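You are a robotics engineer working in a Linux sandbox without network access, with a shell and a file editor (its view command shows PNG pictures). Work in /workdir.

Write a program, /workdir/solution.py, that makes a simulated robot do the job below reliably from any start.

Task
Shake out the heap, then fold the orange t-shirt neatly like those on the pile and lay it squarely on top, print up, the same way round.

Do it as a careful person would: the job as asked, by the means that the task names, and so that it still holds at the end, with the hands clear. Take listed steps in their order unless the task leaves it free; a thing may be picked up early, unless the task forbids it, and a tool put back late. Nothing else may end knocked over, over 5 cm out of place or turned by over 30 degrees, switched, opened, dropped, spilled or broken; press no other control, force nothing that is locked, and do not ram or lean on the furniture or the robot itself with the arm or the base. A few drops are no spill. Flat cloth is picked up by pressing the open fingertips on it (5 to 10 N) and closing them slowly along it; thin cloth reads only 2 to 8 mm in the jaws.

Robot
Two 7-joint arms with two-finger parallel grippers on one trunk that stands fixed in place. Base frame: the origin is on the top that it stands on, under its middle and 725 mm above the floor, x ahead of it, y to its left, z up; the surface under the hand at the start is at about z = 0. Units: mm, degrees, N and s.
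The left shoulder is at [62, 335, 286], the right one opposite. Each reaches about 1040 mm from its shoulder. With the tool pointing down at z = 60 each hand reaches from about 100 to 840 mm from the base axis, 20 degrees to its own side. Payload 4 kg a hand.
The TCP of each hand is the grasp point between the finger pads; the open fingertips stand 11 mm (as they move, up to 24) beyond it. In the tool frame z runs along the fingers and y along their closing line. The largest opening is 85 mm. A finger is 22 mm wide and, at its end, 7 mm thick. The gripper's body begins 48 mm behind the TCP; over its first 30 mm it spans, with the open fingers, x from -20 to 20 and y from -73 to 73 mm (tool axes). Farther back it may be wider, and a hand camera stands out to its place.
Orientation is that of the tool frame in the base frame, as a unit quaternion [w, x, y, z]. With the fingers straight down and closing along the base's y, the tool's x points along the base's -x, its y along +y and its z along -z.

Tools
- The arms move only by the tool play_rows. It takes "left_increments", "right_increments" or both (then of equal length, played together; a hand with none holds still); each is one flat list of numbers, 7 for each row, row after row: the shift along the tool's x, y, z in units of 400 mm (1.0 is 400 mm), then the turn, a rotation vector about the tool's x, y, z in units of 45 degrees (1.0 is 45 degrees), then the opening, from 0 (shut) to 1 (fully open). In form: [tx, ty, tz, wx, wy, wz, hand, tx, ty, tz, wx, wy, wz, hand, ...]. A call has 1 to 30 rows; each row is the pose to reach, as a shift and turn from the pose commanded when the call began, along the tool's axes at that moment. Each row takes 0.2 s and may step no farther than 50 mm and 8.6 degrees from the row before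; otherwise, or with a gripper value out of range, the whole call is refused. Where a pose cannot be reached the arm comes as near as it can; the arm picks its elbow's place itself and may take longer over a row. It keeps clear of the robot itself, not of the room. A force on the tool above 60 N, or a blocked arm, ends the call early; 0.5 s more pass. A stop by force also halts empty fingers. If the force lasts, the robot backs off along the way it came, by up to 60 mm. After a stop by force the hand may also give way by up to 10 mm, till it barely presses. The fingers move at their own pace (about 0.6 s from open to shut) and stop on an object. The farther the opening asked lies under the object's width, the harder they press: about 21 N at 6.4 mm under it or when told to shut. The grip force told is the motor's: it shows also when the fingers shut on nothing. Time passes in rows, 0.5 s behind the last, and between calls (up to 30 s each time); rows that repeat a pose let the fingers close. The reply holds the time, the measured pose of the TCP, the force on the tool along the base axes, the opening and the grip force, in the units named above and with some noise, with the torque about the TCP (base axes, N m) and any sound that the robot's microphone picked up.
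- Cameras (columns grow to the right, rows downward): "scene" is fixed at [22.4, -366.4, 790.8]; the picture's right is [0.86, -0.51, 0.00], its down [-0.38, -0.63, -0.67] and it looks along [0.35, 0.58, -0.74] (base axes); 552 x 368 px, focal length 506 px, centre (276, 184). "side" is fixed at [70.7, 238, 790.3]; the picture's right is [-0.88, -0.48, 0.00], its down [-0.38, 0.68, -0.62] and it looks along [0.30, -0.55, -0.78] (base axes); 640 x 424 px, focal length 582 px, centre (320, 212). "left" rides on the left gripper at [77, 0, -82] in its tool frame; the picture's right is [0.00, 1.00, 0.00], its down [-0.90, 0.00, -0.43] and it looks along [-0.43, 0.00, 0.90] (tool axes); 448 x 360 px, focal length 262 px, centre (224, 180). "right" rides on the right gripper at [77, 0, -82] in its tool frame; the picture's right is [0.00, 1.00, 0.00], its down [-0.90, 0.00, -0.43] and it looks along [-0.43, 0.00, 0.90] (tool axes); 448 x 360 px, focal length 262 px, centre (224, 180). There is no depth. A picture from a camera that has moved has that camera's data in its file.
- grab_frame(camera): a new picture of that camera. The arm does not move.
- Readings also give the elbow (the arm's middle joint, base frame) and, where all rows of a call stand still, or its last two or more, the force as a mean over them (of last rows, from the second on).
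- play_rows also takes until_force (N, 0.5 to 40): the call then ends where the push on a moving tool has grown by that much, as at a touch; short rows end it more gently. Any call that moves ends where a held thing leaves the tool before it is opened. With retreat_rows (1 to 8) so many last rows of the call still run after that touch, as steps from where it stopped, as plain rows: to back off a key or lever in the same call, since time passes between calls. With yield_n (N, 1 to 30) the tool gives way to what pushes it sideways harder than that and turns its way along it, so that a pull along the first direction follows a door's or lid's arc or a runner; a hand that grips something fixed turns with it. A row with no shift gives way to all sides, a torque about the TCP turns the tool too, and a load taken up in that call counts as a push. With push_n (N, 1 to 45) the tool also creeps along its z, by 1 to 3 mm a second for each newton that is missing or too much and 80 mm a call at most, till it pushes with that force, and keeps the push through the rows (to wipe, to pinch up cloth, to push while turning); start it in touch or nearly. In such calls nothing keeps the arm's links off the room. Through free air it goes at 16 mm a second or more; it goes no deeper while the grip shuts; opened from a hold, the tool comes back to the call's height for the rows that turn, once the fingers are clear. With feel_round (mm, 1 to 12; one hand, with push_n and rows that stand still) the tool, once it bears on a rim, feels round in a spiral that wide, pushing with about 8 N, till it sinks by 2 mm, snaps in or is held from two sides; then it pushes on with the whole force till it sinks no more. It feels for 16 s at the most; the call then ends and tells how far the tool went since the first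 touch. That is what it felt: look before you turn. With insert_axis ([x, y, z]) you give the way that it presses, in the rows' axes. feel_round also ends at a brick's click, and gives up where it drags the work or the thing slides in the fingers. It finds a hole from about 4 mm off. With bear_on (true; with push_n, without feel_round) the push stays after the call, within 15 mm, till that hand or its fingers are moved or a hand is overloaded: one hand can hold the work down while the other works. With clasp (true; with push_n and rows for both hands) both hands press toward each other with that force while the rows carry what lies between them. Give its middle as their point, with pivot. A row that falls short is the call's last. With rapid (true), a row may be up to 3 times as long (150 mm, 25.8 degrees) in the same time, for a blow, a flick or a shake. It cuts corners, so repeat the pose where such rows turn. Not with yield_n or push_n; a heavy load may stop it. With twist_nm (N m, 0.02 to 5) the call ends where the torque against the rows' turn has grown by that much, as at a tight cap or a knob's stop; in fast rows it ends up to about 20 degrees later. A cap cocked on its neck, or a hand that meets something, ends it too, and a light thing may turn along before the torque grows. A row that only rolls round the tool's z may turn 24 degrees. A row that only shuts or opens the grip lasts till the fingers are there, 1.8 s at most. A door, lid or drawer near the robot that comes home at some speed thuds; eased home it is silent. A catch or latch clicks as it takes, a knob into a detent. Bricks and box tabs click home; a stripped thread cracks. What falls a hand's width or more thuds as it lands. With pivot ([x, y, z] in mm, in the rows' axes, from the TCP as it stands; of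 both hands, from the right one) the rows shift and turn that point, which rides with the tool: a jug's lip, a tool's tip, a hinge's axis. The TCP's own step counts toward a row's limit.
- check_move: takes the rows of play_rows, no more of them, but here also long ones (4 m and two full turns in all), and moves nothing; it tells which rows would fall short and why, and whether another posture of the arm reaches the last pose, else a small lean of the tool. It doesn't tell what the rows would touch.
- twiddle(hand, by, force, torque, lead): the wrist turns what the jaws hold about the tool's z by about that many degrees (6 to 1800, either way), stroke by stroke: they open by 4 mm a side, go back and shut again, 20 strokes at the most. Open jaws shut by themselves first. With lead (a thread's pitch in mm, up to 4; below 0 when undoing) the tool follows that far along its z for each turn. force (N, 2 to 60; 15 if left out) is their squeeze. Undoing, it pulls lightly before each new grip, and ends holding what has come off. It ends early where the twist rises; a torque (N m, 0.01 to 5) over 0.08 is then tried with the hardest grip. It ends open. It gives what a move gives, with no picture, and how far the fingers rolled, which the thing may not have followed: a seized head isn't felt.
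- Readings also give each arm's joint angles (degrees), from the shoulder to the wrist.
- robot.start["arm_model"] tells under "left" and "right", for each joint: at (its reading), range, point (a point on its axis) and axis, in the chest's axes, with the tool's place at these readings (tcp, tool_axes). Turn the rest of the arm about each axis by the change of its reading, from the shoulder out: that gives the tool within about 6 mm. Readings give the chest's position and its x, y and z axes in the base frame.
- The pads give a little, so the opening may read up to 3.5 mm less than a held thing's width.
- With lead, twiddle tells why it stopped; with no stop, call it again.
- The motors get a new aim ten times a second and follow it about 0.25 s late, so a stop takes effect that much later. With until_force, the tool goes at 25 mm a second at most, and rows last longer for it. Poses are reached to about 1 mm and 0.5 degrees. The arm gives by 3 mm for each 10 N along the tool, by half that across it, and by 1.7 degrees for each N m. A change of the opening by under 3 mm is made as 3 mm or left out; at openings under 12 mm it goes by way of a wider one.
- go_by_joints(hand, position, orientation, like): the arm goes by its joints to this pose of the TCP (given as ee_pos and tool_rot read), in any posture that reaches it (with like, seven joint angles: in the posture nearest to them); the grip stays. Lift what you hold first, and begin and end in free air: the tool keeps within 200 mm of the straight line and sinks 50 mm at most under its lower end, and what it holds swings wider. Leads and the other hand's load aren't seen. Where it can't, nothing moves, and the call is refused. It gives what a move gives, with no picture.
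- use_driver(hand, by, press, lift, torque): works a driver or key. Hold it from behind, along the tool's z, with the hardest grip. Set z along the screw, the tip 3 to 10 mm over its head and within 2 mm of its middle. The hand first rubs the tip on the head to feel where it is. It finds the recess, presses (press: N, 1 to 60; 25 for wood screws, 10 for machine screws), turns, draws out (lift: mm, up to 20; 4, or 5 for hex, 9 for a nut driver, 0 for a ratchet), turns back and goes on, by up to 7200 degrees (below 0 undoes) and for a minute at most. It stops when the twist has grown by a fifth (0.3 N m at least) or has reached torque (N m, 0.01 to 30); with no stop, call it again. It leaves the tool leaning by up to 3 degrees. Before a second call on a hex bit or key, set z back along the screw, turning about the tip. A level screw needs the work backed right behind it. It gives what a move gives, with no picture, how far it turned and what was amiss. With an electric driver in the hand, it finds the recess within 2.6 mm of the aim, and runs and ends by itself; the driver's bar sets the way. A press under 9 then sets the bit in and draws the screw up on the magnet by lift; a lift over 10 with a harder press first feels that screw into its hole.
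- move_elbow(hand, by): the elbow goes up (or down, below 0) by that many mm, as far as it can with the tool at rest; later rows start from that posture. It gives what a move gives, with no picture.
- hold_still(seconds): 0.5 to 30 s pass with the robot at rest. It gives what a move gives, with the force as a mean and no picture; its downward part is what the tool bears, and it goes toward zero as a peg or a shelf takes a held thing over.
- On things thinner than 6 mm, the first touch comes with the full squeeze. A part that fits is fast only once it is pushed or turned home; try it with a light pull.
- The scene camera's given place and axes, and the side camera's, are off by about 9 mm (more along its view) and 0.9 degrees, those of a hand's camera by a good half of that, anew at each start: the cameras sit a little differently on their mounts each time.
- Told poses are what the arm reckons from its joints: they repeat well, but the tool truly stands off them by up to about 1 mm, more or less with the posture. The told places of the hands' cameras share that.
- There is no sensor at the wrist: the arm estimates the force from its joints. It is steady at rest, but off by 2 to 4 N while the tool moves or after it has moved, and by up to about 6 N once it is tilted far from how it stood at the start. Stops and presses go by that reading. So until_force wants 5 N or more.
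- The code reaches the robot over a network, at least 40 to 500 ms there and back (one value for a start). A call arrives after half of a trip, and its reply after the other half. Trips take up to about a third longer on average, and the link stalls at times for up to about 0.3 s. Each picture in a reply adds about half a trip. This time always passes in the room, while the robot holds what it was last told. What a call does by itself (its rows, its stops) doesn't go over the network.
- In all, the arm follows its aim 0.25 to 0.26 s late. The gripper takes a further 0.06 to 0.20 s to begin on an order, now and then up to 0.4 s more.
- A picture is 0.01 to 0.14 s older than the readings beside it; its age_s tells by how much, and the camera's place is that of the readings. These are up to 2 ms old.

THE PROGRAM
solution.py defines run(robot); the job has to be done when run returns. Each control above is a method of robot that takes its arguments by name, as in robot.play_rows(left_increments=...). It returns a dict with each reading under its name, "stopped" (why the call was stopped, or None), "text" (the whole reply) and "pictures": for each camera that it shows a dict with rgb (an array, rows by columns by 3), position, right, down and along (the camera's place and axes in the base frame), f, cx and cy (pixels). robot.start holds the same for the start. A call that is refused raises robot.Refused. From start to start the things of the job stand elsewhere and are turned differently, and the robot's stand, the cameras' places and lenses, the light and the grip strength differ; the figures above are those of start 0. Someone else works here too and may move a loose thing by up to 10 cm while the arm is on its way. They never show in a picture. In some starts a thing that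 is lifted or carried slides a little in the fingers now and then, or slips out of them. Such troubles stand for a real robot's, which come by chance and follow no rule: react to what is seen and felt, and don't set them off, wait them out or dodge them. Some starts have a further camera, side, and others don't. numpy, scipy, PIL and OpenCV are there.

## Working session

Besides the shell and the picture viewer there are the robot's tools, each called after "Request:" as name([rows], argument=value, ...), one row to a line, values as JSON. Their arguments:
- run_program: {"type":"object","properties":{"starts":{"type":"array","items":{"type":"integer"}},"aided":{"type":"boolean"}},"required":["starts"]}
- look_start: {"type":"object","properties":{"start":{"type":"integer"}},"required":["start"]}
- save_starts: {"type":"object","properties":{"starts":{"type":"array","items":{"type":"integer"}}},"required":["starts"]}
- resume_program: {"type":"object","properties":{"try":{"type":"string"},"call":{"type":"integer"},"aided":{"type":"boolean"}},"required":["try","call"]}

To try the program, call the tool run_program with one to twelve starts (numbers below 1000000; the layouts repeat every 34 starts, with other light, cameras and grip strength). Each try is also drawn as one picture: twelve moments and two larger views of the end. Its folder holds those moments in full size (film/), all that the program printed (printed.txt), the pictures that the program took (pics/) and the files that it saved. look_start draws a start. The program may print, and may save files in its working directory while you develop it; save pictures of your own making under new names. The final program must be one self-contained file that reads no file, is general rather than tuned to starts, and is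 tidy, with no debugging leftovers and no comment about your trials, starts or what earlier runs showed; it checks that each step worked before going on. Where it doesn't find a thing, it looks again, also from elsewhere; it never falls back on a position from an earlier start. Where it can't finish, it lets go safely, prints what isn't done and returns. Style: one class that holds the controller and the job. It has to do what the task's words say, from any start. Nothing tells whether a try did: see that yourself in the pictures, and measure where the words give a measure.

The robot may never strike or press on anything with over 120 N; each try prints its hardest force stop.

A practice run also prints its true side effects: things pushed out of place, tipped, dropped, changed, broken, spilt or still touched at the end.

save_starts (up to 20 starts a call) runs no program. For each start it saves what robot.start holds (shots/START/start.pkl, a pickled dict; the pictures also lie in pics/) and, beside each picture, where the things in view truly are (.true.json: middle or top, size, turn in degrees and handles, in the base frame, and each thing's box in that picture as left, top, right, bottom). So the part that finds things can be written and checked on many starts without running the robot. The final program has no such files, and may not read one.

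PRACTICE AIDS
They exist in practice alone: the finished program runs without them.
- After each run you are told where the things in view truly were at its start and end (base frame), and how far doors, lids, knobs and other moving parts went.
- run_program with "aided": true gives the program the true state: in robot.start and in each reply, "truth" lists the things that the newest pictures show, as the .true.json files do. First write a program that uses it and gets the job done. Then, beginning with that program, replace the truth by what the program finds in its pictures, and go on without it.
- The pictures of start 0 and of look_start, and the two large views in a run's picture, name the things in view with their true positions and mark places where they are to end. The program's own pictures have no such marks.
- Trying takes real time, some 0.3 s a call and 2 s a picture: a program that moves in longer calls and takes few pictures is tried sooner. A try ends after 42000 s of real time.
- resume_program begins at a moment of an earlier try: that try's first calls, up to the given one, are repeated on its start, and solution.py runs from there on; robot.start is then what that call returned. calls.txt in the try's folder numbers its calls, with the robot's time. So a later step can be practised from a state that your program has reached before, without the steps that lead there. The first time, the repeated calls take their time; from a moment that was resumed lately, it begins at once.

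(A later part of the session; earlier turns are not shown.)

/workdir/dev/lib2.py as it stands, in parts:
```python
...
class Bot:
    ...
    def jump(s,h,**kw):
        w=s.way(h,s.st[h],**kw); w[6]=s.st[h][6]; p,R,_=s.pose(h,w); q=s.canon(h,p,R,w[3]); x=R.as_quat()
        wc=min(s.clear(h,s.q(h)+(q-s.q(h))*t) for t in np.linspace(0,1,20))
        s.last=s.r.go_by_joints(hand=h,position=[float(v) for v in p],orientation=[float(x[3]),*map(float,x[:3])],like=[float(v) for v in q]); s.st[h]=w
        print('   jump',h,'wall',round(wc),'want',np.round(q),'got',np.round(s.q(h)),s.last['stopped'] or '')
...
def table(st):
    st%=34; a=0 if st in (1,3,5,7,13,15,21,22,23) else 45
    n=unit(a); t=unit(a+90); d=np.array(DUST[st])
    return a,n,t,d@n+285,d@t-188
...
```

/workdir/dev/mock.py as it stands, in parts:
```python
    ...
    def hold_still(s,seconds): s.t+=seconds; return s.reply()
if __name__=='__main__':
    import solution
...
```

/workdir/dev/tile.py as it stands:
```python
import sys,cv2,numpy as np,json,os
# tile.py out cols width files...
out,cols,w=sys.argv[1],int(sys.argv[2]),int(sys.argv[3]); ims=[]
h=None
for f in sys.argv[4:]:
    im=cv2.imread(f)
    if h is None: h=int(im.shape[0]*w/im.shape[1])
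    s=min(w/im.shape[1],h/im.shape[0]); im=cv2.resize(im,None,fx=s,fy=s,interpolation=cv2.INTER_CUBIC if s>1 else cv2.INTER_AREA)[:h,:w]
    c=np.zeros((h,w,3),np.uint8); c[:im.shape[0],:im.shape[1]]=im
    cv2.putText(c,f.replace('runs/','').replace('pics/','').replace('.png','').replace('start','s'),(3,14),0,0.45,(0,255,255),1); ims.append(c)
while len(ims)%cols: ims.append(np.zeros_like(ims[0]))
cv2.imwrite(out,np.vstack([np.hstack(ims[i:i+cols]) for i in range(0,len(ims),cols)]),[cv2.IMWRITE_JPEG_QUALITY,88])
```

Request:
run_program(starts=[1,3,13,15,22,4,6,17], aided=true)

```text
start 1: the program ran to its end; ended at 59 s after 32 calls; force stops 0; side effects: none; picture: runs/006_start1/film.png
truly, at the start (base frame, mm): orange t-shirt middle [447.0, -297.0, 32.0], its own corners (two of the hem, then the upper outer ends) [[368.0, -305.0, 1.0], [440.0, -294.0, 1.0], [500.0, -394.0, 1.0], [389.0, -223.0, 1.0]], the middle of its top edge [531.0, -317.0, 5.0], 21% lying open; checked duster middle [415.0, -577.0, 21.0], its own corners [[392.0, -593.0, 1.0], [442.0, -490.0, 1.0], [441.0, -536.0, 44.0], [330.0, -687.0, 1.0]], 21% lying open; folded orange t-shirt middle [151.0, -534.0, 37.0], turned -94.0 degrees; folded orange t-shirt middle [157.0, -528.0, 16.0], turned -96.0 degrees; shirt board middle [157.0, -530.0, 3.0], turned -95.0 degrees
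truly, at the end (base frame, mm): orange t-shirt middle [315.0, -33.0, 7.0], its own corners (two of the hem, then the upper outer ends) [[500.0, 90.0, 5.0], [456.0, -196.0, 3.0], [254.0, -255.0, 9.0], [279.0, 149.0, 8.0]], the middle of its top edge [348.0, -30.0, 6.0], 64% lying open
402.1, -225.5, 125.2] F[1.3, -0.5, 1.1] w6.7 r:[517.7, -386.1, 123.6] F[0.6, -0.6, -1.0] w3.7 
   truth {'centre': [443.0, -303.0, 56.0], 'own_corners': [[367.0, -304.0, 2.0], [446.0, -301.0, 1.0], [525.0, -381.0, 95.0], [391.0, -221.0, 81.0]], 'neck': [505.0, -300.0, 2.0], 'lies_open': 0.19, 'top_z': 119.0}
[  718s sim 32.1] up l:[349.9, 133.1, 540.3] F[-0.3, -2.1, 0.0] w4.8 r:[350.7, -266.0, 538.9] F[0.1, 0.5, 0.9] w3.7 
   truth {'centre': [349.0, -41.0, 436.0], 'own_corners': [[334.0, 93.0, 245.0], [343.0, -201.0, 261.0], [362.0, -264.0, 504.0], [352.0, 139.0, 493.0]], 'neck': [360.0, -32.0, 414.0], 'lies_open': 0.14, 'top_z': 535.0}
   NOTE ["stopped in row 3 (right hand): the force on the tool changed by as much as was asked; the commanded pose now lies on the row's line, as far along as the tool got"]
[  812s sim 35.8] taut l:[349.3, 149.2, 540.5] F[-0.4, -6.0, 0.7] w4.4 r:[349.7, -280.6, 540.2] F[-0.3, 3.7, -0.3] w3.7 stopped in row 3 (right hand): the force on the tool changed by as much as was asked; the commanded pose now lies on the row's line, as far along as the tool got
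span 429.80029083284717
   truth {'centre': [350.0, -39.0, 445.0], 'own_corners': [[338.0, 86.0, 251.0], [334.0, -196.0, 271.0], [361.0, -277.0, 505.0], [350.0, 156.0, 493.0]], 'neck': [352.0, -33.0, 429.0], 'lies_open': 0.12, 'top_z': 541.0}
[  977s sim 43.1] shaken l:[350.1, 137.6, 539.6] F[0.5, -2.1, 1.3] w4.4 r:[350.8, -267.5, 540.0] F[-0.5, 1.3, -1.7] w3.7 
   truth {'centre': [353.0, -40.0, 436.0], 'own_corners': [[344.0, 94.0, 244.0], [347.0, -203.0, 259.0], [368.0, -262.0, 508.0], [359.0, 141.0, 491.0]], 'neck': [358.0, -31.0, 415.0], 'lies_open': 0.13, 'top_z': 540.0}
[ 1140s sim 50.3] laid l:[250.3, 136.4, 36.1] F[0.4, -2.3, 3.5] w4.4 r:[249.1, -267.2, 34.7] F[1.2, 0.1, 1.0] w3.7 
[ 1172s sim 52.5] let go l:[250.9, 137.5, 154.5] F[0.1, -0.8, -0.6] w42.5 r:[251.1, -268.1, 156.0] F[-0.1, 0.0, -0.6] w42.5 
[ 1176s sim 54.7] away l:[350.5, 164.8, 420.0] F[-1.4, -1.5, 0.8] w85.1 r:[349.8, -294.0, 420.3] F[0.3, 0.7, -1.9] w85.1 
   truth {'centre': [315.0, -33.0, 7.0], 'own_corners': [[500.0, 90.0, 5.0], [456.0, -196.0, 3.0], [254.0, -255.0, 9.0], [279.0, 149.0, 8.0]], 'neck': [348.0, -30.0, 6.0], 'lies_open': 0.64, 'top_z': 36.0}
[ 1181s sim 54.7] pics l:[350.5, 164.8, 420.0] F[-1.4, -1.5, 0.8] w85.1 r:[349.8, -294.0, 420.3] F[0.3, 0.7, -1.9] w85.1 
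[ 1186s sim 59.2] rest l:[350.4, 164.4, 419.3] F[-1.5, -1.6, 1.0] w85.1 r:[350.1, -294.3, 419.4] F[-0.1, 0.3, -1.1] w85.1

start 3: the program ran to its end; ended at 65 s after 32 calls; force stops 0; side effects: none; picture: runs/006_start3/film.png
truly, at the start (base frame, mm): orange t-shirt middle [412.0, -300.0, 32.0], its own corners (two of the hem, then the upper outer ends) [[333.0, -293.0, 1.0], [406.0, -296.0, 1.0], [447.0, -405.0, 1.0], [369.0, -216.0, 1.0]], the middle of its top edge [492.0, -335.0, 5.0], 20% lying open; checked duster middle [415.0, -577.0, 21.0], its own corners [[391.0, -593.0, 1.0], [442.0, -490.0, 1.0], [441.0, -536.0, 44.0], [329.0, -687.0, 1.0]], 21% lying open; folded orange t-shirt middle [109.0, -512.0, 37.0], turned -92.0 degrees; folded orange t-shirt middle [115.0, -506.0, 16.0], turned -95.0 degrees
truly, at the end (base frame, mm): orange t-shirt middle [516.0, -33.0, 8.0], its own corners (two of the hem, then the upper outer ends) [[333.0, 116.0, 2.0], [329.0, -193.0, 4.0], [592.0, -259.0, 3.0], [598.0, 147.0, 13.0]], the middle of its top edge [540.0, -41.0, 2.0], 67% lying open
72.0, -306.0, 2.0], 'lies_open': 0.19, 'top_z': 127.0}
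[  749s sim 33.6] up l:[351.9, 134.1, 540.2] F[0.5, -0.8, 2.0] w6.7 r:[351.2, -266.8, 539.6] F[1.4, 1.5, 0.3] w4.1 
   truth {'centre': [352.0, -41.0, 440.0], 'own_corners': [[347.0, 97.0, 251.0], [343.0, -198.0, 259.0], [356.0, -262.0, 514.0], [355.0, 142.0, 520.0]], 'neck': [369.0, -32.0, 421.0], 'lies_open': 0.15, 'top_z': 544.0}
   NOTE ["stopped in row 3 (right hand): the force on the tool changed by as much as was asked; the commanded pose now lies on the row's line, as far along as the tool got"]
[  834s sim 38.1] taut l:[349.8, 155.6, 540.3] F[1.8, -1.7, 0.8] w6.7 r:[350.1, -284.5, 540.4] F[1.1, 3.1, -0.7] w4.1 stopped in row 3 (right hand): the force on the tool changed by as much as was asked; the commanded pose now lies on the row's line, as far along as the tool got
span 440.1001136105284
   truth {'centre': [351.0, -34.0, 448.0], 'own_corners': [[344.0, 101.0, 256.0], [349.0, -189.0, 265.0], [355.0, -281.0, 515.0], [353.0, 164.0, 520.0]], 'neck': [369.0, -35.0, 437.0], 'lies_open': 0.13, 'top_z': 544.0}
[ 1008s sim 45.8] shaken l:[349.6, 142.4, 539.9] F[1.2, -0.5, 0.2] w6.7 r:[349.5, -273.0, 539.6] F[0.9, 0.7, -0.5] w3.5 
   truth {'centre': [353.0, -36.0, 438.0], 'own_corners': [[348.0, 109.0, 250.0], [349.0, -188.0, 249.0], [359.0, -268.0, 516.0], [356.0, 149.0, 520.0]], 'neck': [373.0, -33.0, 422.0], 'lies_open': 0.13, 'top_z': 543.0}
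[ 1159s sim 53.4] laid l:[591.6, 141.8, 35.9] F[1.6, -0.7, 0.0] w6.7 r:[590.9, -272.2, 35.9] F[1.0, 1.5, -0.7] w3.5 
   NOTE ['stopped in row 6 (left hand): the arm was blocked (hand on something outside); the commanded pose is now the measured one']
[ 1192s sim 56.0] let go l:[575.3, 146.2, 102.0] F[-0.2, 1.1, -5.4] w42.3 r:[589.7, -272.9, 155.8] F[2.2, 0.0, 0.8] w42.9 stopped in row 6 (left hand): the arm was blocked (hand on something outside); the commanded pose is now the measured one
[ 1199s sim 59.5] away l:[345.8, 164.6, 417.3] F[1.9, -0.5, -0.4] w85.3 r:[351.5, -293.7, 418.6] F[0.7, -1.2, -0.5] w84.7 
   truth {'centre': [516.0, -33.0, 8.0], 'own_corners': [[333.0, 116.0, 2.0], [329.0, -193.0, 4.0], [592.0, -259.0, 3.0], [598.0, 147.0, 13.0]], 'neck': [540.0, -41.0, 2.0], 'lies_open': 0.67, 'top_z': 39.0}
[ 1206s sim 59.5] pics l:[345.8, 164.6, 417.3] F[1.9, -0.5, -0.4] w85.3 r:[351.5, -293.7, 418.6] F[0.7, -1.2, -0.5] w84.7 
[ 1211s sim 64.6] rest l:[345.8, 164.6, 417.3] F[1.9, -0.5, -0.4] w85.3 r:[351.5, -293.7, 418.7] F[0.8, -1.1, -0.5] w84.7

start 13: the program crashed; ended at 30 s after 12 calls; force stops 0; side effects: club tee is still touched; picture: runs/006_start13/film.png
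truly, at the start (base frame, mm): orange t-shirt middle [502.0, -340.0, 32.0], its own corners (two of the hem, then the upper outer ends) [[425.0, -360.0, 1.0], [495.0, -338.0, 1.0], [569.0, -428.0, 1.0], [434.0, -275.0, 1.0]], the middle of its top edge [589.0, -347.0, 5.0], 20% lying open; checked duster middle [465.0, -627.0, 21.0], its own corners [[441.0, -643.0, 1.0], [492.0, -540.0, 1.0], [491.0, -586.0, 44.0], [379.0, -737.0, 1.0]], 21% lying open; folded orange t-shirt middle [204.0, -618.0, 37.0], turned -91.0 degrees; folded orange t-shirt middle [210.0, -612.0, 16.0], turned -94.0 degrees
truly, at the end (base frame, mm): orange t-shirt middle [500.0, -344.0, 55.0], its own corners (two of the hem, then the upper outer ends) [[425.0, -358.0, 2.0], [499.0, -342.0, 1.0], [588.0, -412.0, 85.0], [437.0, -265.0, 65.0]], the middle of its top edge [570.0, -335.0, 9.0], 19% lying open; checked duster middle [465.0, -627.0, 21.0], its own corners [[441.0, -643.0, 1.0], [492.0, -540.0, 1.0], [491.0, -586.0, 44.0], [379.0, -737.0, 1.0]], 21% lying open; folded orange t-shirt middle [204.0, -618.0, 37.0], turned -91.0 degrees; shirt board middle [209.0, -613.0, 3.0], turned -92.0 degrees
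   jump right wall 183 want [-20.  22.   0.  87.  -0.  70. -33.] got [-19.  22.   1.  87.  -0.  70. -32.] 
   jump left wall 151 want [57. 58.  0. 33. -0. 80. -5.] got [57. 58. -0. 33. -0. 80. -4.] 
[   41s sim 14.8] jumped l:[446.5, -275.3, 199.8] F[2.3, 1.1, 0.3] w85.2 r:[489.6, -485.1, 260.0] F[1.8, -1.1, -0.8] w85.2 
[   64s sim 17.0] low l:[448.0, -276.9, 36.7] F[1.4, -0.5, 1.9] w39.6 r:[586.1, -415.8, 34.3] F[-0.7, -1.4, 2.6] w39.6 
   truth {'centre': [502.0, -340.0, 31.0], 'own_corners': [[425.0, -360.0, 1.0], [495.0, -338.0, 1.0], [569.0, -427.0, 1.0], [434.0, -275.0, 1.0]], 'neck': [589.0, -347.0, 5.0], 'lies_open': 0.2, 'top_z': 111.0}
[  134s sim 19.2] pressed l:[446.7, -275.5, 27.2] F[1.2, 1.3, 9.1] w40.4 r:[585.9, -417.2, 24.7] F[-1.2, -0.8, 5.2] w40.0 
[  441s sim 26.7] shut l:[446.3, -279.1, 28.8] F[-0.9, -0.2, 17.4] w7.2 r:[586.9, -418.7, 26.4] F[-2.8, -1.7, 9.5] w3.6 
[  518s sim 28.5] lifted l:[445.4, -271.8, 109.1] F[1.1, -1.1, 0.6] w6.4 r:[584.2, -416.1, 116.2] F[-0.6, -0.6, -0.5] w3.6 
   truth {'centre': [500.0, -344.0, 55.0], 'own_corners': [[425.0, -358.0, 2.0], [499.0, -342.0, 1.0], [588.0, -412.0, 84.0], [437.0, -265.0, 65.0]], 'neck': [570.0, -335.0, 9.0], 'lies_open': 0.19, 'top_z': 127.0}
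Traceback (most recent call last):
  File "solution.py", line 27, in run
    b.move(**at(d0,540,400)); b.log('up'); b.snap('scene','side','left','right')
    ~~~~~~^^^^^^^^^^^^^^^^^^
  File "/workdir/dev/lib2.py", line 93, in move
    return s.rows(paths,**kw)
           ~~~~~~^^^^^^^^^^^^
  File "/workdir/dev/lib2.py", line 63, in rows
    s.last=s.r.play_rows(**a,**kw)
           ~~~~~~~~~~~~~^^^^^^^^^^
Refused: row 1 steps farther than a row can; nothing moved

start 15: the program ran to its end; ended at 50 s after 32 calls; force stops 0; side effects: none; picture: runs/006_start15/film.png
truly, at the start (base frame, mm): orange t-shirt middle [433.0, -343.0, 32.0], its own corners (two of the hem, then the upper outer ends) [[357.0, -366.0, 1.0], [425.0, -341.0, 1.0], [504.0, -427.0, 1.0], [361.0, -281.0, 1.0]], the middle of its top edge [520.0, -345.0, 5.0], 20% lying open; checked duster middle [465.0, -627.0, 21.0], its own corners [[442.0, -643.0, 1.0], [492.0, -540.0, 1.0], [492.0, -586.0, 44.0], [380.0, -737.0, 1.0]], 21% lying open; folded orange t-shirt middle [164.0, -629.0, 37.0], turned -71.0 degrees; folded orange t-shirt middle [167.0, -621.0, 16.0], turned -73.0 degrees; shirt board middle [168.0, -622.0, 3.0], turned -72.0 degrees
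truly, at the end (base frame, mm): orange t-shirt middle [553.0, -84.0, 7.0], its own corners (two of the hem, then the upper outer ends) [[357.0, 57.0, 3.0], [378.0, -254.0, 13.0], [625.0, -307.0, 1.0], [622.0, 133.0, 2.0]], the middle of its top edge [534.0, -79.0, 2.0], 68% lying open
': [499.0, -336.0, 5.0], 'lies_open': 0.21, 'top_z': 116.0}
[  710s sim 30.1] up l:[399.0, 86.4, 539.4] F[0.8, 0.0, -1.0] w2.9 r:[400.0, -314.7, 539.0] F[0.3, -0.1, -1.0] w3.6 
   truth {'centre': [400.0, -89.0, 424.0], 'own_corners': [[384.0, 43.0, 231.0], [390.0, -249.0, 245.0], [411.0, -311.0, 502.0], [396.0, 114.0, 495.0]], 'neck': [409.0, -85.0, 403.0], 'lies_open': 0.13, 'top_z': 534.0}
   NOTE ["stopped in row 3 (right hand): the force on the tool changed by as much as was asked; the commanded pose now lies on the row's line, as far along as the tool got"]
[  782s sim 32.2] taut l:[400.0, 102.0, 538.7] F[0.8, -2.7, 0.4] w2.9 r:[400.3, -332.1, 540.6] F[0.8, 2.9, -1.4] w3.6 stopped in row 3 (right hand): the force on the tool changed by as much as was asked; the commanded pose now lies on the row's line, as far along as the tool got
span 434.1042616699357
   truth {'centre': [401.0, -89.0, 436.0], 'own_corners': [[382.0, 32.0, 242.0], [381.0, -246.0, 261.0], [410.0, -329.0, 499.0], [395.0, 129.0, 495.0]], 'neck': [405.0, -86.0, 421.0], 'lies_open': 0.12, 'top_z': 535.0}
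[  849s sim 36.0] shaken l:[399.4, 89.2, 540.2] F[0.6, -0.7, -2.3] w2.9 r:[399.7, -319.6, 540.3] F[1.5, 0.1, 0.3] w3.6 
   truth {'centre': [408.0, -91.0, 425.0], 'own_corners': [[403.0, 48.0, 230.0], [407.0, -254.0, 245.0], [417.0, -315.0, 501.0], [400.0, 118.0, 496.0]], 'neck': [419.0, -84.0, 404.0], 'lies_open': 0.13, 'top_z': 531.0}
[  987s sim 41.9] laid l:[639.2, 87.3, 34.6] F[0.1, 1.0, 0.4] w2.9 r:[640.7, -320.2, 37.1] F[1.1, -1.1, -1.4] w3.1 
   NOTE ['stopped in row 6 (left hand): the arm was blocked (hand on something outside); the commanded pose is now the measured one']
[ 1020s sim 44.2] let go l:[626.0, 94.5, 101.2] F[-3.1, 1.5, -5.4] w42.5 r:[640.0, -320.0, 155.0] F[1.3, -1.4, -0.4] w42.5 stopped in row 6 (left hand): the arm was blocked (hand on something outside); the commanded pose is now the measured one
[ 1025s sim 46.7] away l:[397.3, 113.8, 419.2] F[0.3, 1.8, -0.4] w84.7 r:[399.8, -345.1, 420.1] F[1.2, -0.5, -1.5] w85.2 
   truth {'centre': [553.0, -84.0, 7.0], 'own_corners': [[357.0, 57.0, 3.0], [378.0, -254.0, 13.0], [625.0, -307.0, 1.0], [622.0, 133.0, 2.0]], 'neck': [534.0, -79.0, 2.0], 'lies_open': 0.68, 'top_z': 34.0}
[ 1029s sim 46.7] pics l:[397.3, 113.8, 419.2] F[0.3, 1.8, -0.4] w84.7 r:[399.8, -345.1, 420.1] F[1.2, -0.5, -1.5] w85.2 
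[ 1034s sim 49.6] rest l:[398.5, 113.7, 418.8] F[-0.1, 1.4, -0.8] w84.7 r:[400.0, -345.1, 420.1] F[0.5, -1.2, -0.5] w85.2

start 22: the program crashed; ended at 29 s after 12 calls; force stops 0; side effects: club tee is still touched; picture: runs/006_start22/film.png
truly, at the start (base frame, mm): orange t-shirt middle [375.0, -278.0, 32.0], its own corners (two of the hem, then the upper outer ends) [[298.0, -258.0, 1.0], [369.0, -272.0, 1.0], [392.0, -387.0, 1.0], [345.0, -188.0, 1.0]], the middle of its top edge [448.0, -325.0, 5.0], 20% lying open; checked duster middle [415.0, -577.0, 21.0], its own corners [[392.0, -593.0, 1.0], [442.0, -490.0, 1.0], [441.0, -536.0, 44.0], [330.0, -687.0, 1.0]], 21% lying open; folded orange t-shirt middle [164.0, -572.0, 37.0], turned -92.0 degrees; folded orange t-shirt middle [170.0, -566.0, 16.0], turned -94.0 degrees; shirt board middle [169.0, -567.0, 3.0], turned -93.0 degrees
truly, at the end (base frame, mm): orange t-shirt middle [370.0, -282.0, 54.0], its own corners (two of the hem, then the upper outer ends) [[300.0, -253.0, 2.0], [373.0, -282.0, 1.0], [411.0, -381.0, 92.0], [357.0, -183.0, 91.0]], the middle of its top edge [437.0, -298.0, 2.0], 20% lying open; checked duster middle [415.0, -577.0, 21.0], its own corners [[392.0, -593.0, 1.0], [442.0, -490.0, 1.0], [441.0, -536.0, 44.0], [330.0, -687.0, 1.0]], 21% lying open; folded orange t-shirt middle [170.0, -566.0, 16.0], turned -94.0 degrees; shirt board middle [169.0, -567.0, 3.0], turned -93.0 degrees
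   jump right wall 186 want [-16.  14.  -0.  99.  -0.  67. -65.] got [-14.  15.   2.  99.  -0.  67. -65.] 
   jump left wall 185 want [60. 45.  0. 59. -0. 76. 21.] got [61. 45.  1. 58. -0. 77. 21.] 
[   33s sim 11.5] jumped l:[357.1, -195.2, 199.7] F[0.2, -1.1, 0.3] w85.3 r:[439.9, -434.8, 259.9] F[-0.7, -0.3, -0.1] w85.3 
[   55s sim 13.8] low l:[357.1, -194.4, 31.5] F[0.8, -0.1, 0.0] w60.3 r:[411.6, -387.1, 30.9] F[-0.9, 0.0, -0.5] w60.3 
   truth {'centre': [375.0, -278.0, 31.0], 'own_corners': [[298.0, -258.0, 1.0], [369.0, -272.0, 1.0], [392.0, -386.0, 1.0], [346.0, -188.0, 1.0]], 'neck': [448.0, -325.0, 5.0], 'lies_open': 0.2, 'top_z': 111.0}
[  132s sim 16.6] pressed l:[356.9, -196.2, 22.8] F[-1.5, 1.8, 7.7] w60.9 r:[412.4, -385.2, 20.5] F[-0.5, -1.3, 6.9] w60.9 
[  500s sim 25.0] shut l:[355.8, -198.6, 28.4] F[-2.5, -2.3, 14.7] w6.7 r:[411.9, -386.0, 25.8] F[-3.0, 0.0, 14.2] w3.2 
[  586s sim 26.7] lifted l:[357.5, -190.1, 111.5] F[-0.4, -0.6, -0.8] w6.7 r:[411.8, -385.4, 117.3] F[0.6, -1.3, -1.2] w3.2 
   truth {'centre': [370.0, -282.0, 54.0], 'own_corners': [[300.0, -253.0, 2.0], [373.0, -282.0, 1.0], [411.0, -381.0, 91.0], [357.0, -183.0, 91.0]], 'neck': [437.0, -298.0, 2.0], 'lies_open': 0.2, 'top_z': 119.0}
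Traceback (most recent call last):
  File "solution.py", line 27, in run
    b.move(**at(d0,540,400)); b.log('up'); b.snap('scene','side','left','right')
    ~~~~~~^^^^^^^^^^^^^^^^^^
  File "/workdir/dev/lib2.py", line 93, in move
    return s.rows(paths,**kw)
           ~~~~~~^^^^^^^^^^^^
  File "/workdir/dev/lib2.py", line 63, in rows
    s.last=s.r.play_rows(**a,**kw)
           ~~~~~~~~~~~~~^^^^^^^^^^
Refused: row 1 steps farther than a row can; nothing moved

start 4: the program ran to its end; ended at 56 s after 32 calls; force stops 0; side effects: none; picture: runs/006_start4/film.png
truly, at the start (base frame, mm): orange t-shirt middle [469.0, -149.0, 32.0], its own corners (two of the hem, then the upper outer ends) [[414.0, -206.0, 1.0], [461.0, -151.0, 1.0], [572.0, -188.0, 1.0], [376.0, -130.0, 1.0]], the middle of its top edge [546.0, -108.0, 5.0], 20% lying open; folded orange t-shirt middle [458.0, -536.0, 37.0], turned -75.0 degrees; folded orange t-shirt middle [462.0, -528.0, 16.0], turned -78.0 degrees; shirt board middle [462.0, -530.0, 3.0], turned -76.0 degrees
truly, at the end (base frame, mm): orange t-shirt middle [400.0, 27.0, 11.0], its own corners (two of the hem, then the upper outer ends) [[181.0, 2.0, 2.0], [418.0, -197.0, 12.0], [592.0, -86.0, 5.0], [294.0, 164.0, 1.0]], the middle of its top edge [400.0, 35.0, 2.0], 58% lying open
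im 30.8] lifted l:[386.5, -122.9, 126.7] F[3.9, -1.4, 0.3] w5.9 r:[580.3, -169.9, 122.3] F[-1.5, 0.4, -0.9] w3.6 
   truth {'centre': [469.0, -155.0, 57.0], 'own_corners': [[412.0, -205.0, 2.0], [470.0, -152.0, 1.0], [581.0, -164.0, 87.0], [387.0, -120.0, 64.0]], 'neck': [511.0, -109.0, 2.0], 'lies_open': 0.19, 'top_z': 119.0}
[  645s sim 34.5] up l:[257.2, 121.8, 541.4] F[0.7, -3.5, 0.1] w4.0 r:[540.5, -158.8, 539.0] F[-2.0, 1.9, 0.9] w3.2 
   truth {'centre': [378.0, -3.0, 437.0], 'own_corners': [[265.0, 80.0, 251.0], [483.0, -115.0, 258.0], [546.0, -157.0, 501.0], [271.0, 116.0, 480.0]], 'neck': [379.0, 11.0, 413.0], 'lies_open': 0.14, 'top_z': 538.0}
   NOTE ["stopped in row 3 (left hand): the force on the tool changed by as much as was asked; the commanded pose now lies on the row's line, as far along as the tool got"]
[  714s sim 36.9] taut l:[249.1, 132.1, 538.8] F[2.5, -4.1, -1.8] w4.0 r:[549.5, -168.4, 540.5] F[-3.9, 2.4, 1.0] w3.2 stopped in row 3 (left hand): the force on the tool changed by as much as was asked; the commanded pose now lies on the row's line, as far along as the tool got
span 424.9038714815387
   truth {'centre': [381.0, -2.0, 443.0], 'own_corners': [[277.0, 75.0, 252.0], [482.0, -120.0, 267.0], [557.0, -164.0, 502.0], [263.0, 127.0, 478.0]], 'neck': [377.0, 4.0, 427.0], 'lies_open': 0.14, 'top_z': 539.0}
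[  817s sim 41.9] shaken l:[257.5, 123.4, 539.6] F[1.6, -2.4, 0.0] w4.0 r:[540.5, -158.0, 540.1] F[-2.6, 2.0, -1.2] w3.2 
   truth {'centre': [382.0, 0.0, 436.0], 'own_corners': [[261.0, 81.0, 250.0], [498.0, -102.0, 251.0], [551.0, -154.0, 504.0], [275.0, 117.0, 482.0]], 'neck': [384.0, 17.0, 413.0], 'lies_open': 0.13, 'top_z': 537.0}
[  942s sim 48.0] laid l:[321.3, 186.8, 35.6] F[1.7, -3.0, 5.3] w4.0 r:[605.3, -95.0, 35.8] F[-3.4, 1.4, -0.1] w3.2 
[  978s sim 50.6] let go l:[321.5, 187.5, 154.6] F[3.0, -1.2, 1.3] w43.2 r:[603.9, -94.9, 153.4] F[-0.8, 0.2, -0.8] w42.5 
[  984s sim 52.7] away l:[186.1, 95.0, 419.6] F[1.4, -1.9, 0.0] w85.1 r:[512.8, -229.3, 421.7] F[-1.1, 0.1, -0.6] w85.1 
   truth {'centre': [400.0, 27.0, 11.0], 'own_corners': [[181.0, 2.0, 2.0], [418.0, -197.0, 12.0], [592.0, -86.0, 5.0], [294.0, 164.0, 1.0]], 'neck': [400.0, 35.0, 2.0], 'lies_open': 0.58, 'top_z': 36.0}
[  988s sim 52.7] pics l:[186.1, 95.0, 419.6] F[1.4, -1.9, 0.0] w85.1 r:[512.8, -229.3, 421.7] F[-1.1, 0.1, -0.6] w85.1 
[  993s sim 56.1] rest l:[186.9, 94.3, 419.9] F[1.7, -2.1, 0.4] w85.1 r:[513.2, -229.0, 420.8] F[-1.3, 0.5, -0.7] w85.1

start 6: the program crashed; ended at 32 s after 12 calls; force stops 0; side effects: club tee is still touched; picture: runs/006_start6/film.png
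truly, at the start (base frame, mm): orange t-shirt middle [468.0, -173.0, 32.0], its own corners (two of the hem, then the upper outer ends) [[396.0, -207.0, 1.0], [461.0, -172.0, 1.0], [550.0, -247.0, 1.0], [389.0, -122.0, 1.0]], the middle of its top edge [554.0, -164.0, 5.0], 21% lying open; folded orange t-shirt middle [550.0, -541.0, 37.0], turned -46.0 degrees
truly, at the end (base frame, mm): orange t-shirt middle [467.0, -177.0, 54.0], its own corners (two of the hem, then the upper outer ends) [[395.0, -204.0, 2.0], [466.0, -176.0, 1.0], [563.0, -231.0, 81.0], [394.0, -114.0, 61.0]], the middle of its top edge [531.0, -156.0, 10.0], 19% lying open; checked duster middle [701.0, -327.0, 21.0], its own corners [[696.0, -355.0, 1.0], [659.0, -246.0, 1.0], [691.0, -279.0, 44.0], [718.0, -465.0, 1.0]], 21% lying open; shirt board middle [551.0, -534.0, 3.0], turned -47.0 degrees
   jump right wall 185 want [ 12.  38.   0.  60.   0.  81. -54.] got [ 13.  38.   1.  60.  -0.  82. -54.] 
   jump left wall 136 want [ 53.  39.   0.  69.  -0.  71. -11.] got [ 53.  40.  -0.  69.   0.  71. -10.] 
[   52s sim 18.6] jumped l:[401.3, -119.4, 200.1] F[0.4, -2.2, 1.4] w85.0 r:[618.1, -208.7, 259.9] F[0.0, 1.9, 0.4] w85.0 
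[   76s sim 20.6] low l:[402.1, -120.3, 34.3] F[-1.0, 0.8, 0.6] w39.8 r:[565.2, -233.0, 34.2] F[1.2, 0.3, 0.4] w39.8 
   truth {'centre': [468.0, -173.0, 31.0], 'own_corners': [[396.0, -207.0, 1.0], [461.0, -172.0, 1.0], [550.0, -247.0, 1.0], [389.0, -122.0, 1.0]], 'neck': [554.0, -164.0, 5.0], 'lies_open': 0.21, 'top_z': 111.0}
[  125s sim 22.0] pressed l:[401.6, -120.7, 27.6] F[-1.5, 2.0, 10.0] w40.6 r:[564.8, -233.0, 24.8] F[-0.7, 3.3, 2.4] w40.2 
[  473s sim 30.0] shut l:[402.8, -124.1, 29.0] F[-2.6, 0.0, 18.2] w6.6 r:[565.5, -234.0, 26.4] F[-2.1, 0.1, 12.9] w3.5 
[  537s sim 31.4] lifted l:[400.8, -115.1, 110.6] F[-0.4, -0.2, -1.6] w5.9 r:[563.5, -232.7, 116.3] F[-0.7, 2.6, -2.2] w3.5 
   truth {'centre': [467.0, -177.0, 54.0], 'own_corners': [[395.0, -204.0, 2.0], [466.0, -176.0, 1.0], [563.0, -231.0, 82.0], [394.0, -114.0, 61.0]], 'neck': [531.0, -156.0, 10.0], 'lies_open': 0.19, 'top_z': 121.0}
Traceback (most recent call last):
  File "solution.py", line 27, in run
    b.move(**at(d0,540,400)); b.log('up'); b.snap('scene','side','left','right')
    ~~~~~~^^^^^^^^^^^^^^^^^^
  File "/workdir/dev/lib2.py", line 93, in move
    return s.rows(paths,**kw)
           ~~~~~~^^^^^^^^^^^^
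  File "/workdir/dev/lib2.py", line 63, in rows
    s.last=s.r.play_rows(**a,**kw)
           ~~~~~~~~~~~~~^^^^^^^^^^
Refused: row 1 steps farther than a row can; nothing moved

start 17: the program crashed; ended at 34 s after 12 calls; force stops 0; side effects: club tee is still touched; picture: runs/006_start17/film.png
truly, at the start (base frame, mm): orange t-shirt middle [553.0, -94.0, 32.0], its own corners (two of the hem, then the upper outer ends) [[503.0, -156.0, 1.0], [546.0, -97.0, 1.0], [659.0, -124.0, 1.0], [459.0, -83.0, 1.0]], the middle of its top edge [626.0, -47.0, 5.0], 21% lying open; folded orange t-shirt middle [451.0, -524.0, 37.0], turned -22.0 degrees; folded orange t-shirt middle [448.0, -517.0, 16.0], turned -24.0 degrees; shirt board middle [449.0, -518.0, 3.0], turned -23.0 degrees; checked duster middle [701.0, -327.0, 21.0], its own corners [[696.0, -355.0, 1.0], [659.0, -246.0, 1.0], [691.0, -279.0, 44.0], [718.0, -465.0, 1.0]], 21% lying open
truly, at the end (base frame, mm): orange t-shirt middle [556.0, -97.0, 50.0], its own corners (two of the hem, then the upper outer ends) [[502.0, -155.0, 2.0], [554.0, -98.0, 1.0], [659.0, -99.0, 73.0], [461.0, -83.0, 49.0]], the middle of its top edge [608.0, -48.0, 10.0], 19% lying open; checked duster middle [701.0, -327.0, 21.0], its own corners [[696.0, -355.0, 1.0], [659.0, -246.0, 1.0], [691.0, -279.0, 44.0], [718.0, -465.0, 1.0]], 21% lying open
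   jump right wall 178 want [ 12.  38.   0.  60.   0.  81. -28.] got [ 13.  38.   2.  60.  -1.  82. -27.] 
   jump left wall 55 want [ 45.  41.   0.  66.   0.  73. -29.] got [ 45.  41.   1.  66.  -1.  73. -28.] 
[   50s sim 18.4] jumped l:[469.9, -75.9, 199.2] F[-0.4, 0.6, -1.7] w85.2 r:[618.4, -208.5, 260.0] F[-0.6, 0.6, 1.4] w85.2 
[   71s sim 21.1] low l:[470.5, -75.5, 36.1] F[-0.5, -0.5, -1.2] w30.5 r:[666.7, -105.3, 36.5] F[0.2, 0.4, 1.4] w29.5 
   truth {'centre': [553.0, -94.0, 31.0], 'own_corners': [[503.0, -156.0, 1.0], [546.0, -97.0, 1.0], [658.0, -124.0, 1.0], [459.0, -83.0, 1.0]], 'neck': [626.0, -47.0, 5.0], 'lies_open': 0.21, 'top_z': 111.0}
[  135s sim 23.2] pressed l:[470.5, -77.1, 28.5] F[-1.2, 0.9, 9.4] w30.7 r:[667.0, -105.3, 26.2] F[1.0, 0.1, 6.7] w30.0 
[  463s sim 31.5] shut l:[471.8, -79.6, 28.9] F[-0.6, -1.5, 15.0] w6.0 r:[667.7, -106.5, 26.8] F[0.9, -2.9, 11.1] w5.3 
[  526s sim 33.1] lifted l:[468.4, -72.2, 111.0] F[-0.6, -1.0, -1.6] w4.1 r:[664.1, -104.2, 113.9] F[-0.4, -0.1, -0.1] w4.8 
   truth {'centre': [556.0, -97.0, 50.0], 'own_corners': [[502.0, -155.0, 2.0], [554.0, -98.0, 1.0], [659.0, -99.0, 73.0], [461.0, -83.0, 49.0]], 'neck': [608.0, -48.0, 10.0], 'lies_open': 0.19, 'top_z': 117.0}
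Traceback (most recent call last):
  File "solution.py", line 27, in run
    b.move(**at(d0,540,400)); b.log('up'); b.snap('scene','side','left','right')
    ~~~~~~^^^^^^^^^^^^^^^^^^
  File "/workdir/dev/lib2.py", line 93, in move
    return s.rows(paths,**kw)
           ~~~~~~^^^^^^^^^^^^
  File "/workdir/dev/lib2.py", line 63, in rows
    s.last=s.r.play_rows(**a,**kw)
           ~~~~~~~~~~~~~^^^^^^^^^^
Refused: row 1 steps farther than a row can; nothing moved
```

```bash
cd /workdir; ls runs/006_start1/pics | grep png | tr '\n' ' '; cat runs/006_start1/calls.txt | tr '\n' ';'; head -20 runs/006_start1/printed.txt | cut -c1-220; P=runs/006_start; python3 dev/tile.py dev/t.jpg 4 490 $(ls ${P}1/pics/*.png | tail -n 10 | grep -v "zz" | tail -n 8) $(ls ${P}4/pics/*.png | tail -n 8)
```

```text
000_left.png 000_right.png 000_scene.png 000_side.png 006_left.png 007_right.png 011_left.png 012_right.png 013_scene.png 015_scene.png 016_side.png 017_left.png 018_right.png 020_scene.png 021_side.png 025_scene.png 026_side.png 027_left.png 028_right.png 033_scene.png 034_side.png 035_left.png 036_right.png 1 5.4 s go_by_joints;2 13.2 s go_by_joints;3 15.6 s play_rows;4 15.8 s grab_frame;5 16.3 s grab_frame;6 25.1 s play_rows;7 26.6 s play_rows;8 26.9 s grab_frame;9 27.4 s grab_frame;10 27.8 s grab_frame;11 32.1 s play_rows;12 32.4 s grab_frame;13 32.8 s grab_frame;14 33.3 s grab_frame;15 33.7 s grab_frame;16 35.8 s play_rows;17 36.1 s grab_frame;18 36.5 s grab_frame;19 38.4 s play_rows;20 43.1 s play_rows;21 43.4 s grab_frame;22 43.9 s grab_frame;23 44.3 s grab_frame;24 44.7 s grab_frame;25 50.3 s play_rows;26 52.5 s play_rows;27 54.7 s play_rows;28 55.0 s grab_frame;29 55.5 s grab_frame;30 55.9 s grab_frame;31 56.3 s grab_frame;32 59.2 s hold_still;   jump right wall 182 want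 [-16.  14.  -0.  99.   0.  67. -46.] got [-16.  15.  -1.  99.   0.  67. -46.] 
   jump left wall 189 want [58. 54.  0. 41.  0. 85.  3.] got [58. 54. -0. 41.  0. 86.  3.] 
[   34s sim 13.2] jumped l:[401.4, -224.9, 200.2] F[1.1, -1.1, 0.4] w85.1 r:[440.3, -435.0, 259.8] F[-0.3, -1.7, 0.2] w85.1 
[   56s sim 15.6] low l:[402.2, -224.7, 34.4] F[0.3, -1.1, 0.4] w40.3 r:[518.5, -385.0, 34.6] F[-0.5, -1.1, 0.0] w39.6 
   truth {'centre': [447.0, -297.0, 31.0], 'own_corners': [[368.0, -305.0, 1.0], [440.0, -294.0, 1.0], [500.0, -394.0, 1.0], [389.0, -223.0, 1.0]], 'neck': [531.0, -317.0, 5.0], 'lies_open': 0.21, 'top_z': 111.0}
[  428s sim 25.1] shut l:[402.1, -227.2, 29.7] F[-0.1, -2.8, 7.6] w7.8 r:[518.4, -386.0, 26.2] F[-1.0, -0.6, 8.6] w3.7 
[  506s sim 26.6] lifted l:[402.1, -225.5, 125.2] F[1.3, -0.5, 1.1] w6.7 r:[517.7, -386.1, 123.6] F[0.6, -0.6, -1.0] w3.7 
   truth {'centre': [443.0, -303.0, 56.0], 'own_corners': [[367.0, -304.0, 2.0], [446.0, -301.0, 1.0], [525.0, -381.0, 95.0], [391.0, -221.0, 81.0]], 'neck': [505.0, -300.0, 2.0], 'lies_open': 0.19, 'top_z': 119.0}
[  718s sim 32.1] up l:[349.9, 133.1, 540.3] F[-0.3, -2.1, 0.0] w4.8 r:[350.7, -266.0, 538.9] F[0.1, 0.5, 0.9] w3.7 
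   truth {'centre': [349.0, -41.0, 436.0], 'own_corners': [[334.0, 93.0, 245.0], [343.0, -201.0, 261.0], [362.0, -264.0, 504.0], [352.0, 139.0, 493.0]], 'neck': [360.0, -32.0, 414.0], 'lies_open': 0.14, 'top_z': 535.0}
   NOTE ["stopped in row 3 (right hand): the force on the tool changed by as much as was asked; the commanded pose now lies on the row's line, as far along as the tool got"]
[  812s sim 35.8] taut l:[349.3, 149.2, 540.5] F[-0.4, -6.0, 0.7] w4.4 r:[349.7, -280.6, 540.2] F[-0.3, 3.7, -0.3] w3.7 stopped in row 3 (right hand): the force on the tool changed by as much as was asked; the commanded 
span 429.80029083284717
   truth {'centre': [350.0, -39.0, 445.0], 'own_corners': [[338.0, 86.0, 251.0], [334.0, -196.0, 271.0], [361.0, -277.0, 505.0], [350.0, 156.0, 493.0]], 'neck': [352.0, -33.0, 429.0], 'lies_open': 0.12, 'top_z': 541.0}
[  977s sim 43.1] shaken l:[350.1, 137.6, 539.6] F[0.5, -2.1, 1.3] w4.4 r:[350.8, -267.5, 540.0] F[-0.5, 1.3, -1.7] w3.7 
   truth {'centre': [353.0, -40.0, 436.0], 'own_corners': [[344.0, 94.0, 244.0], [347.0, -203.0, 259.0], [368.0, -262.0, 508.0], [359.0, 141.0, 491.0]], 'neck': [358.0, -31.0, 415.0], 'lies_open': 0.13, 'top_z': 540.0}
[ 1140s sim 50.3] laid l:[250.3, 136.4, 36.1] F[0.4, -2.3, 3.5] w4.4 r:[249.1, -267.2, 34.7] F[1.2, 0.1, 1.0] w3.7 
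[ 1172s sim 52.5] let go l:[250.9, 137.5, 154.5] F[0.1, -0.8, -0.6] w42.5 r:[251.1, -268.1, 156.0] F[-0.1, 0.0, -0.6] w42.5 
[ 1176s sim 54.7] away l:[350.5, 164.8, 420.0] F[-1.4, -1.5, 0.8] w85.1 r:[349.8, -294.0, 420.3] F[0.3, 0.7, -1.9] w85.1 
   truth {'centre': [315.0, -33.0, 7.0], 'own_corners': [[500.0, 90.0, 5.0], [456.0, -196.0, 3.0], [254.0, -255.0, 9.0], [279.0, 149.0, 8.0]], 'neck': [348.0, -30.0, 6.0], 'lies_open': 0.64, 'top_z': 36.0}
```

View /workdir/dev/t.jpg

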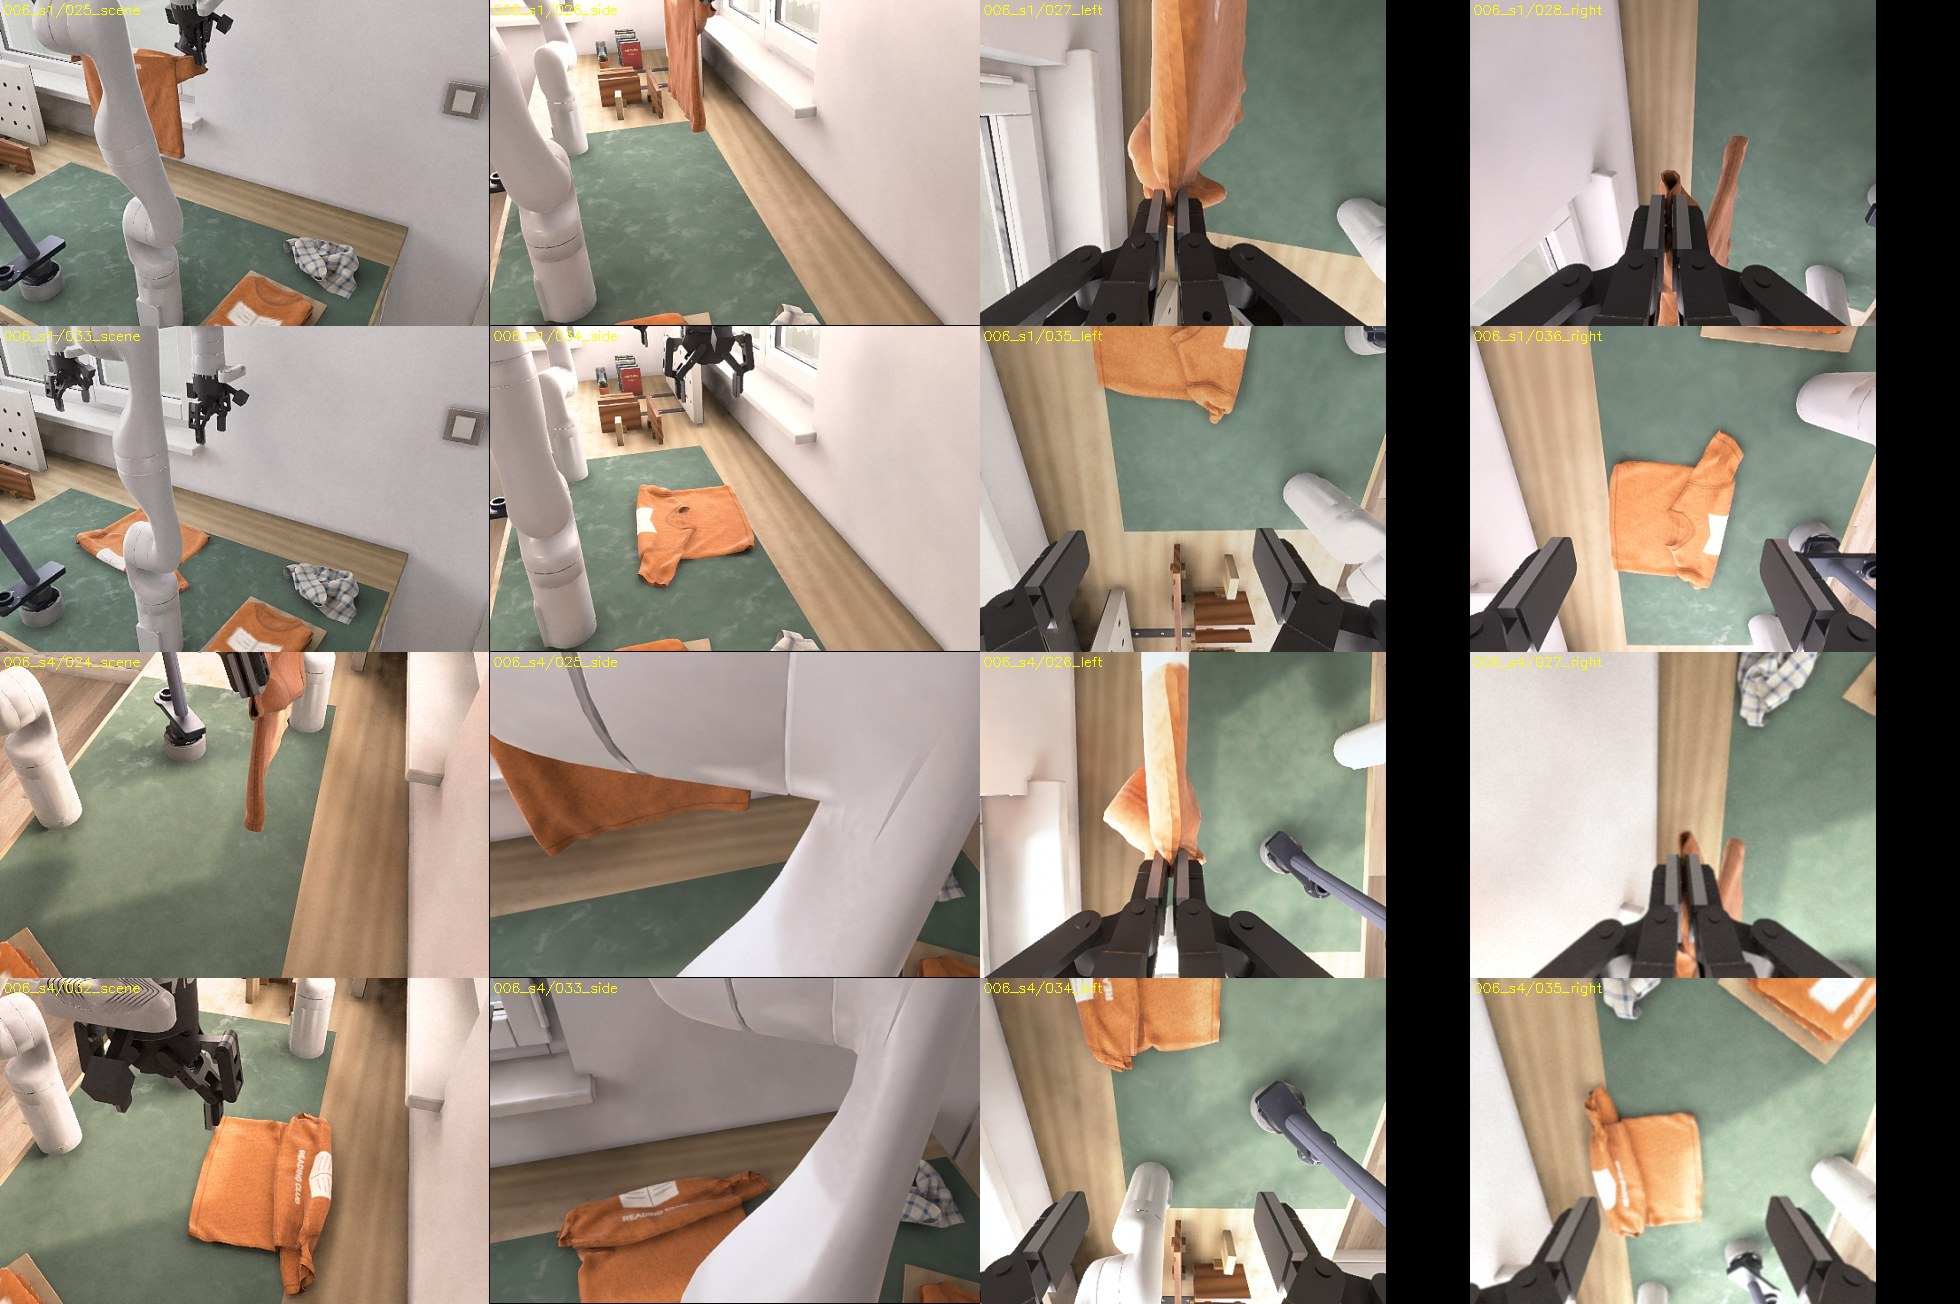

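```bash
cd /workdir; cat > dev/tv.py <<'E'
# table-frame ortho views:  tv.py out cols z d0 d1 v0 v1 res files...
import sys,json,cv2,numpy as np,re
sys.path.insert(0,'/workdir/dev'); from lib2 import table
def load(f):
    p=json.load(open(f.replace('.png','.json'))); p['rgb']=cv2.imread(f)[...,::-1].copy(); return p
def tview(f,z,d0,d1,v0,v1,res,grid=50):
    st=int(re.search(r'(?:start|shots/)(\d+)',f).group(1)); a,n,t,wd,re_=table(st); p=load(f)
    D,V=np.meshgrid(np.arange(d0,d1,res),np.arange(v1,v0,-res),indexing='ij')
    P=np.dstack([n[0]*(wd-D)+t[0]*(re_+V),n[1]*(wd-D)+t[1]*(re_+V),np.full(D.shape,z)])-p['position']
    w=P@p['along']; u=P@p['right']/w*p['f']+p['cx']-.5; v=P@p['down']/w*p['f']+p['cy']-.5
    im=cv2.remap(p['rgb'],u.astype('f4'),v.astype('f4'),cv2.INTER_CUBIC); im[w<0]=0
    for d in range(int(np.ceil(d0/grid))*grid,int(d1),grid):
        for x in range(int(np.ceil(v0/grid))*grid,int(v1),grid): cv2.circle(im,(int((v1-x)/res),int((d-d0)/res)),1,(0,0,255),-1)
        if d%100==0: cv2.putText(im,str(d),(0,int((d-d0)/res)+4),0,.4,(255,255,0),1)
    for x in range(int(np.ceil(v0/100))*100,int(v1),100): cv2.putText(im,str(x),(int((v1-x)/res)-12,im.shape[0]-3),0,.4,(255,255,0),1)
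    cv2.putText(im,f.replace('runs/','').replace('pics/','').replace('.png','').replace('start','s'),(30,14),0,0.45,(0,255,255),1)
    return im
if __name__=='__main__':
    out,cols=sys.argv[1],int(sys.argv[2]); A=list(map(float,sys.argv[3:9])); ims=[tview(f,*A) for f in sys.argv[9:]]
    while len(ims)%cols: ims.append(np.zeros_like(ims[0]))
    cv2.imwrite(out,np.vstack([np.hstack(ims[i:i+cols]) for i in range(0,len(ims),cols)])[...,::-1],[cv2.IMWRITE_JPEG_QUALITY,88])
E
P=runs/006_start; python3 dev/tv.py dev/t.jpg 3 3 50 550 400 1000 1 ${P}1/pics/036_right.png ${P}1/pics/034_side.png $(ls ${P}3/pics/*right.png | tail -1) $(ls ${P}15/pics/*right.png | tail -1) ${P}4/pics/035_right.png ${P}4/pics/032_scene.png
python3 dev/tv.py dev/t2.jpg 3 48 380 720 60 420 0.6 shots/4/pics/000_right.png shots/7/pics/000_scene.png shots/0/pics/000_side.png
python3 - <<'E'
import cv2,numpy as np
a=cv2.imread('/workdir/dev/t.jpg'); b=cv2.imread('/workdir/dev/t2.jpg'); print(a.shape,b.shape)
cv2.imwrite('/workdir/dev/t.jpg',np.vstack([a,b[:,:a.shape[1]]]))
E
```

```text
(1000, 1800, 3) (567, 1800, 3)
```

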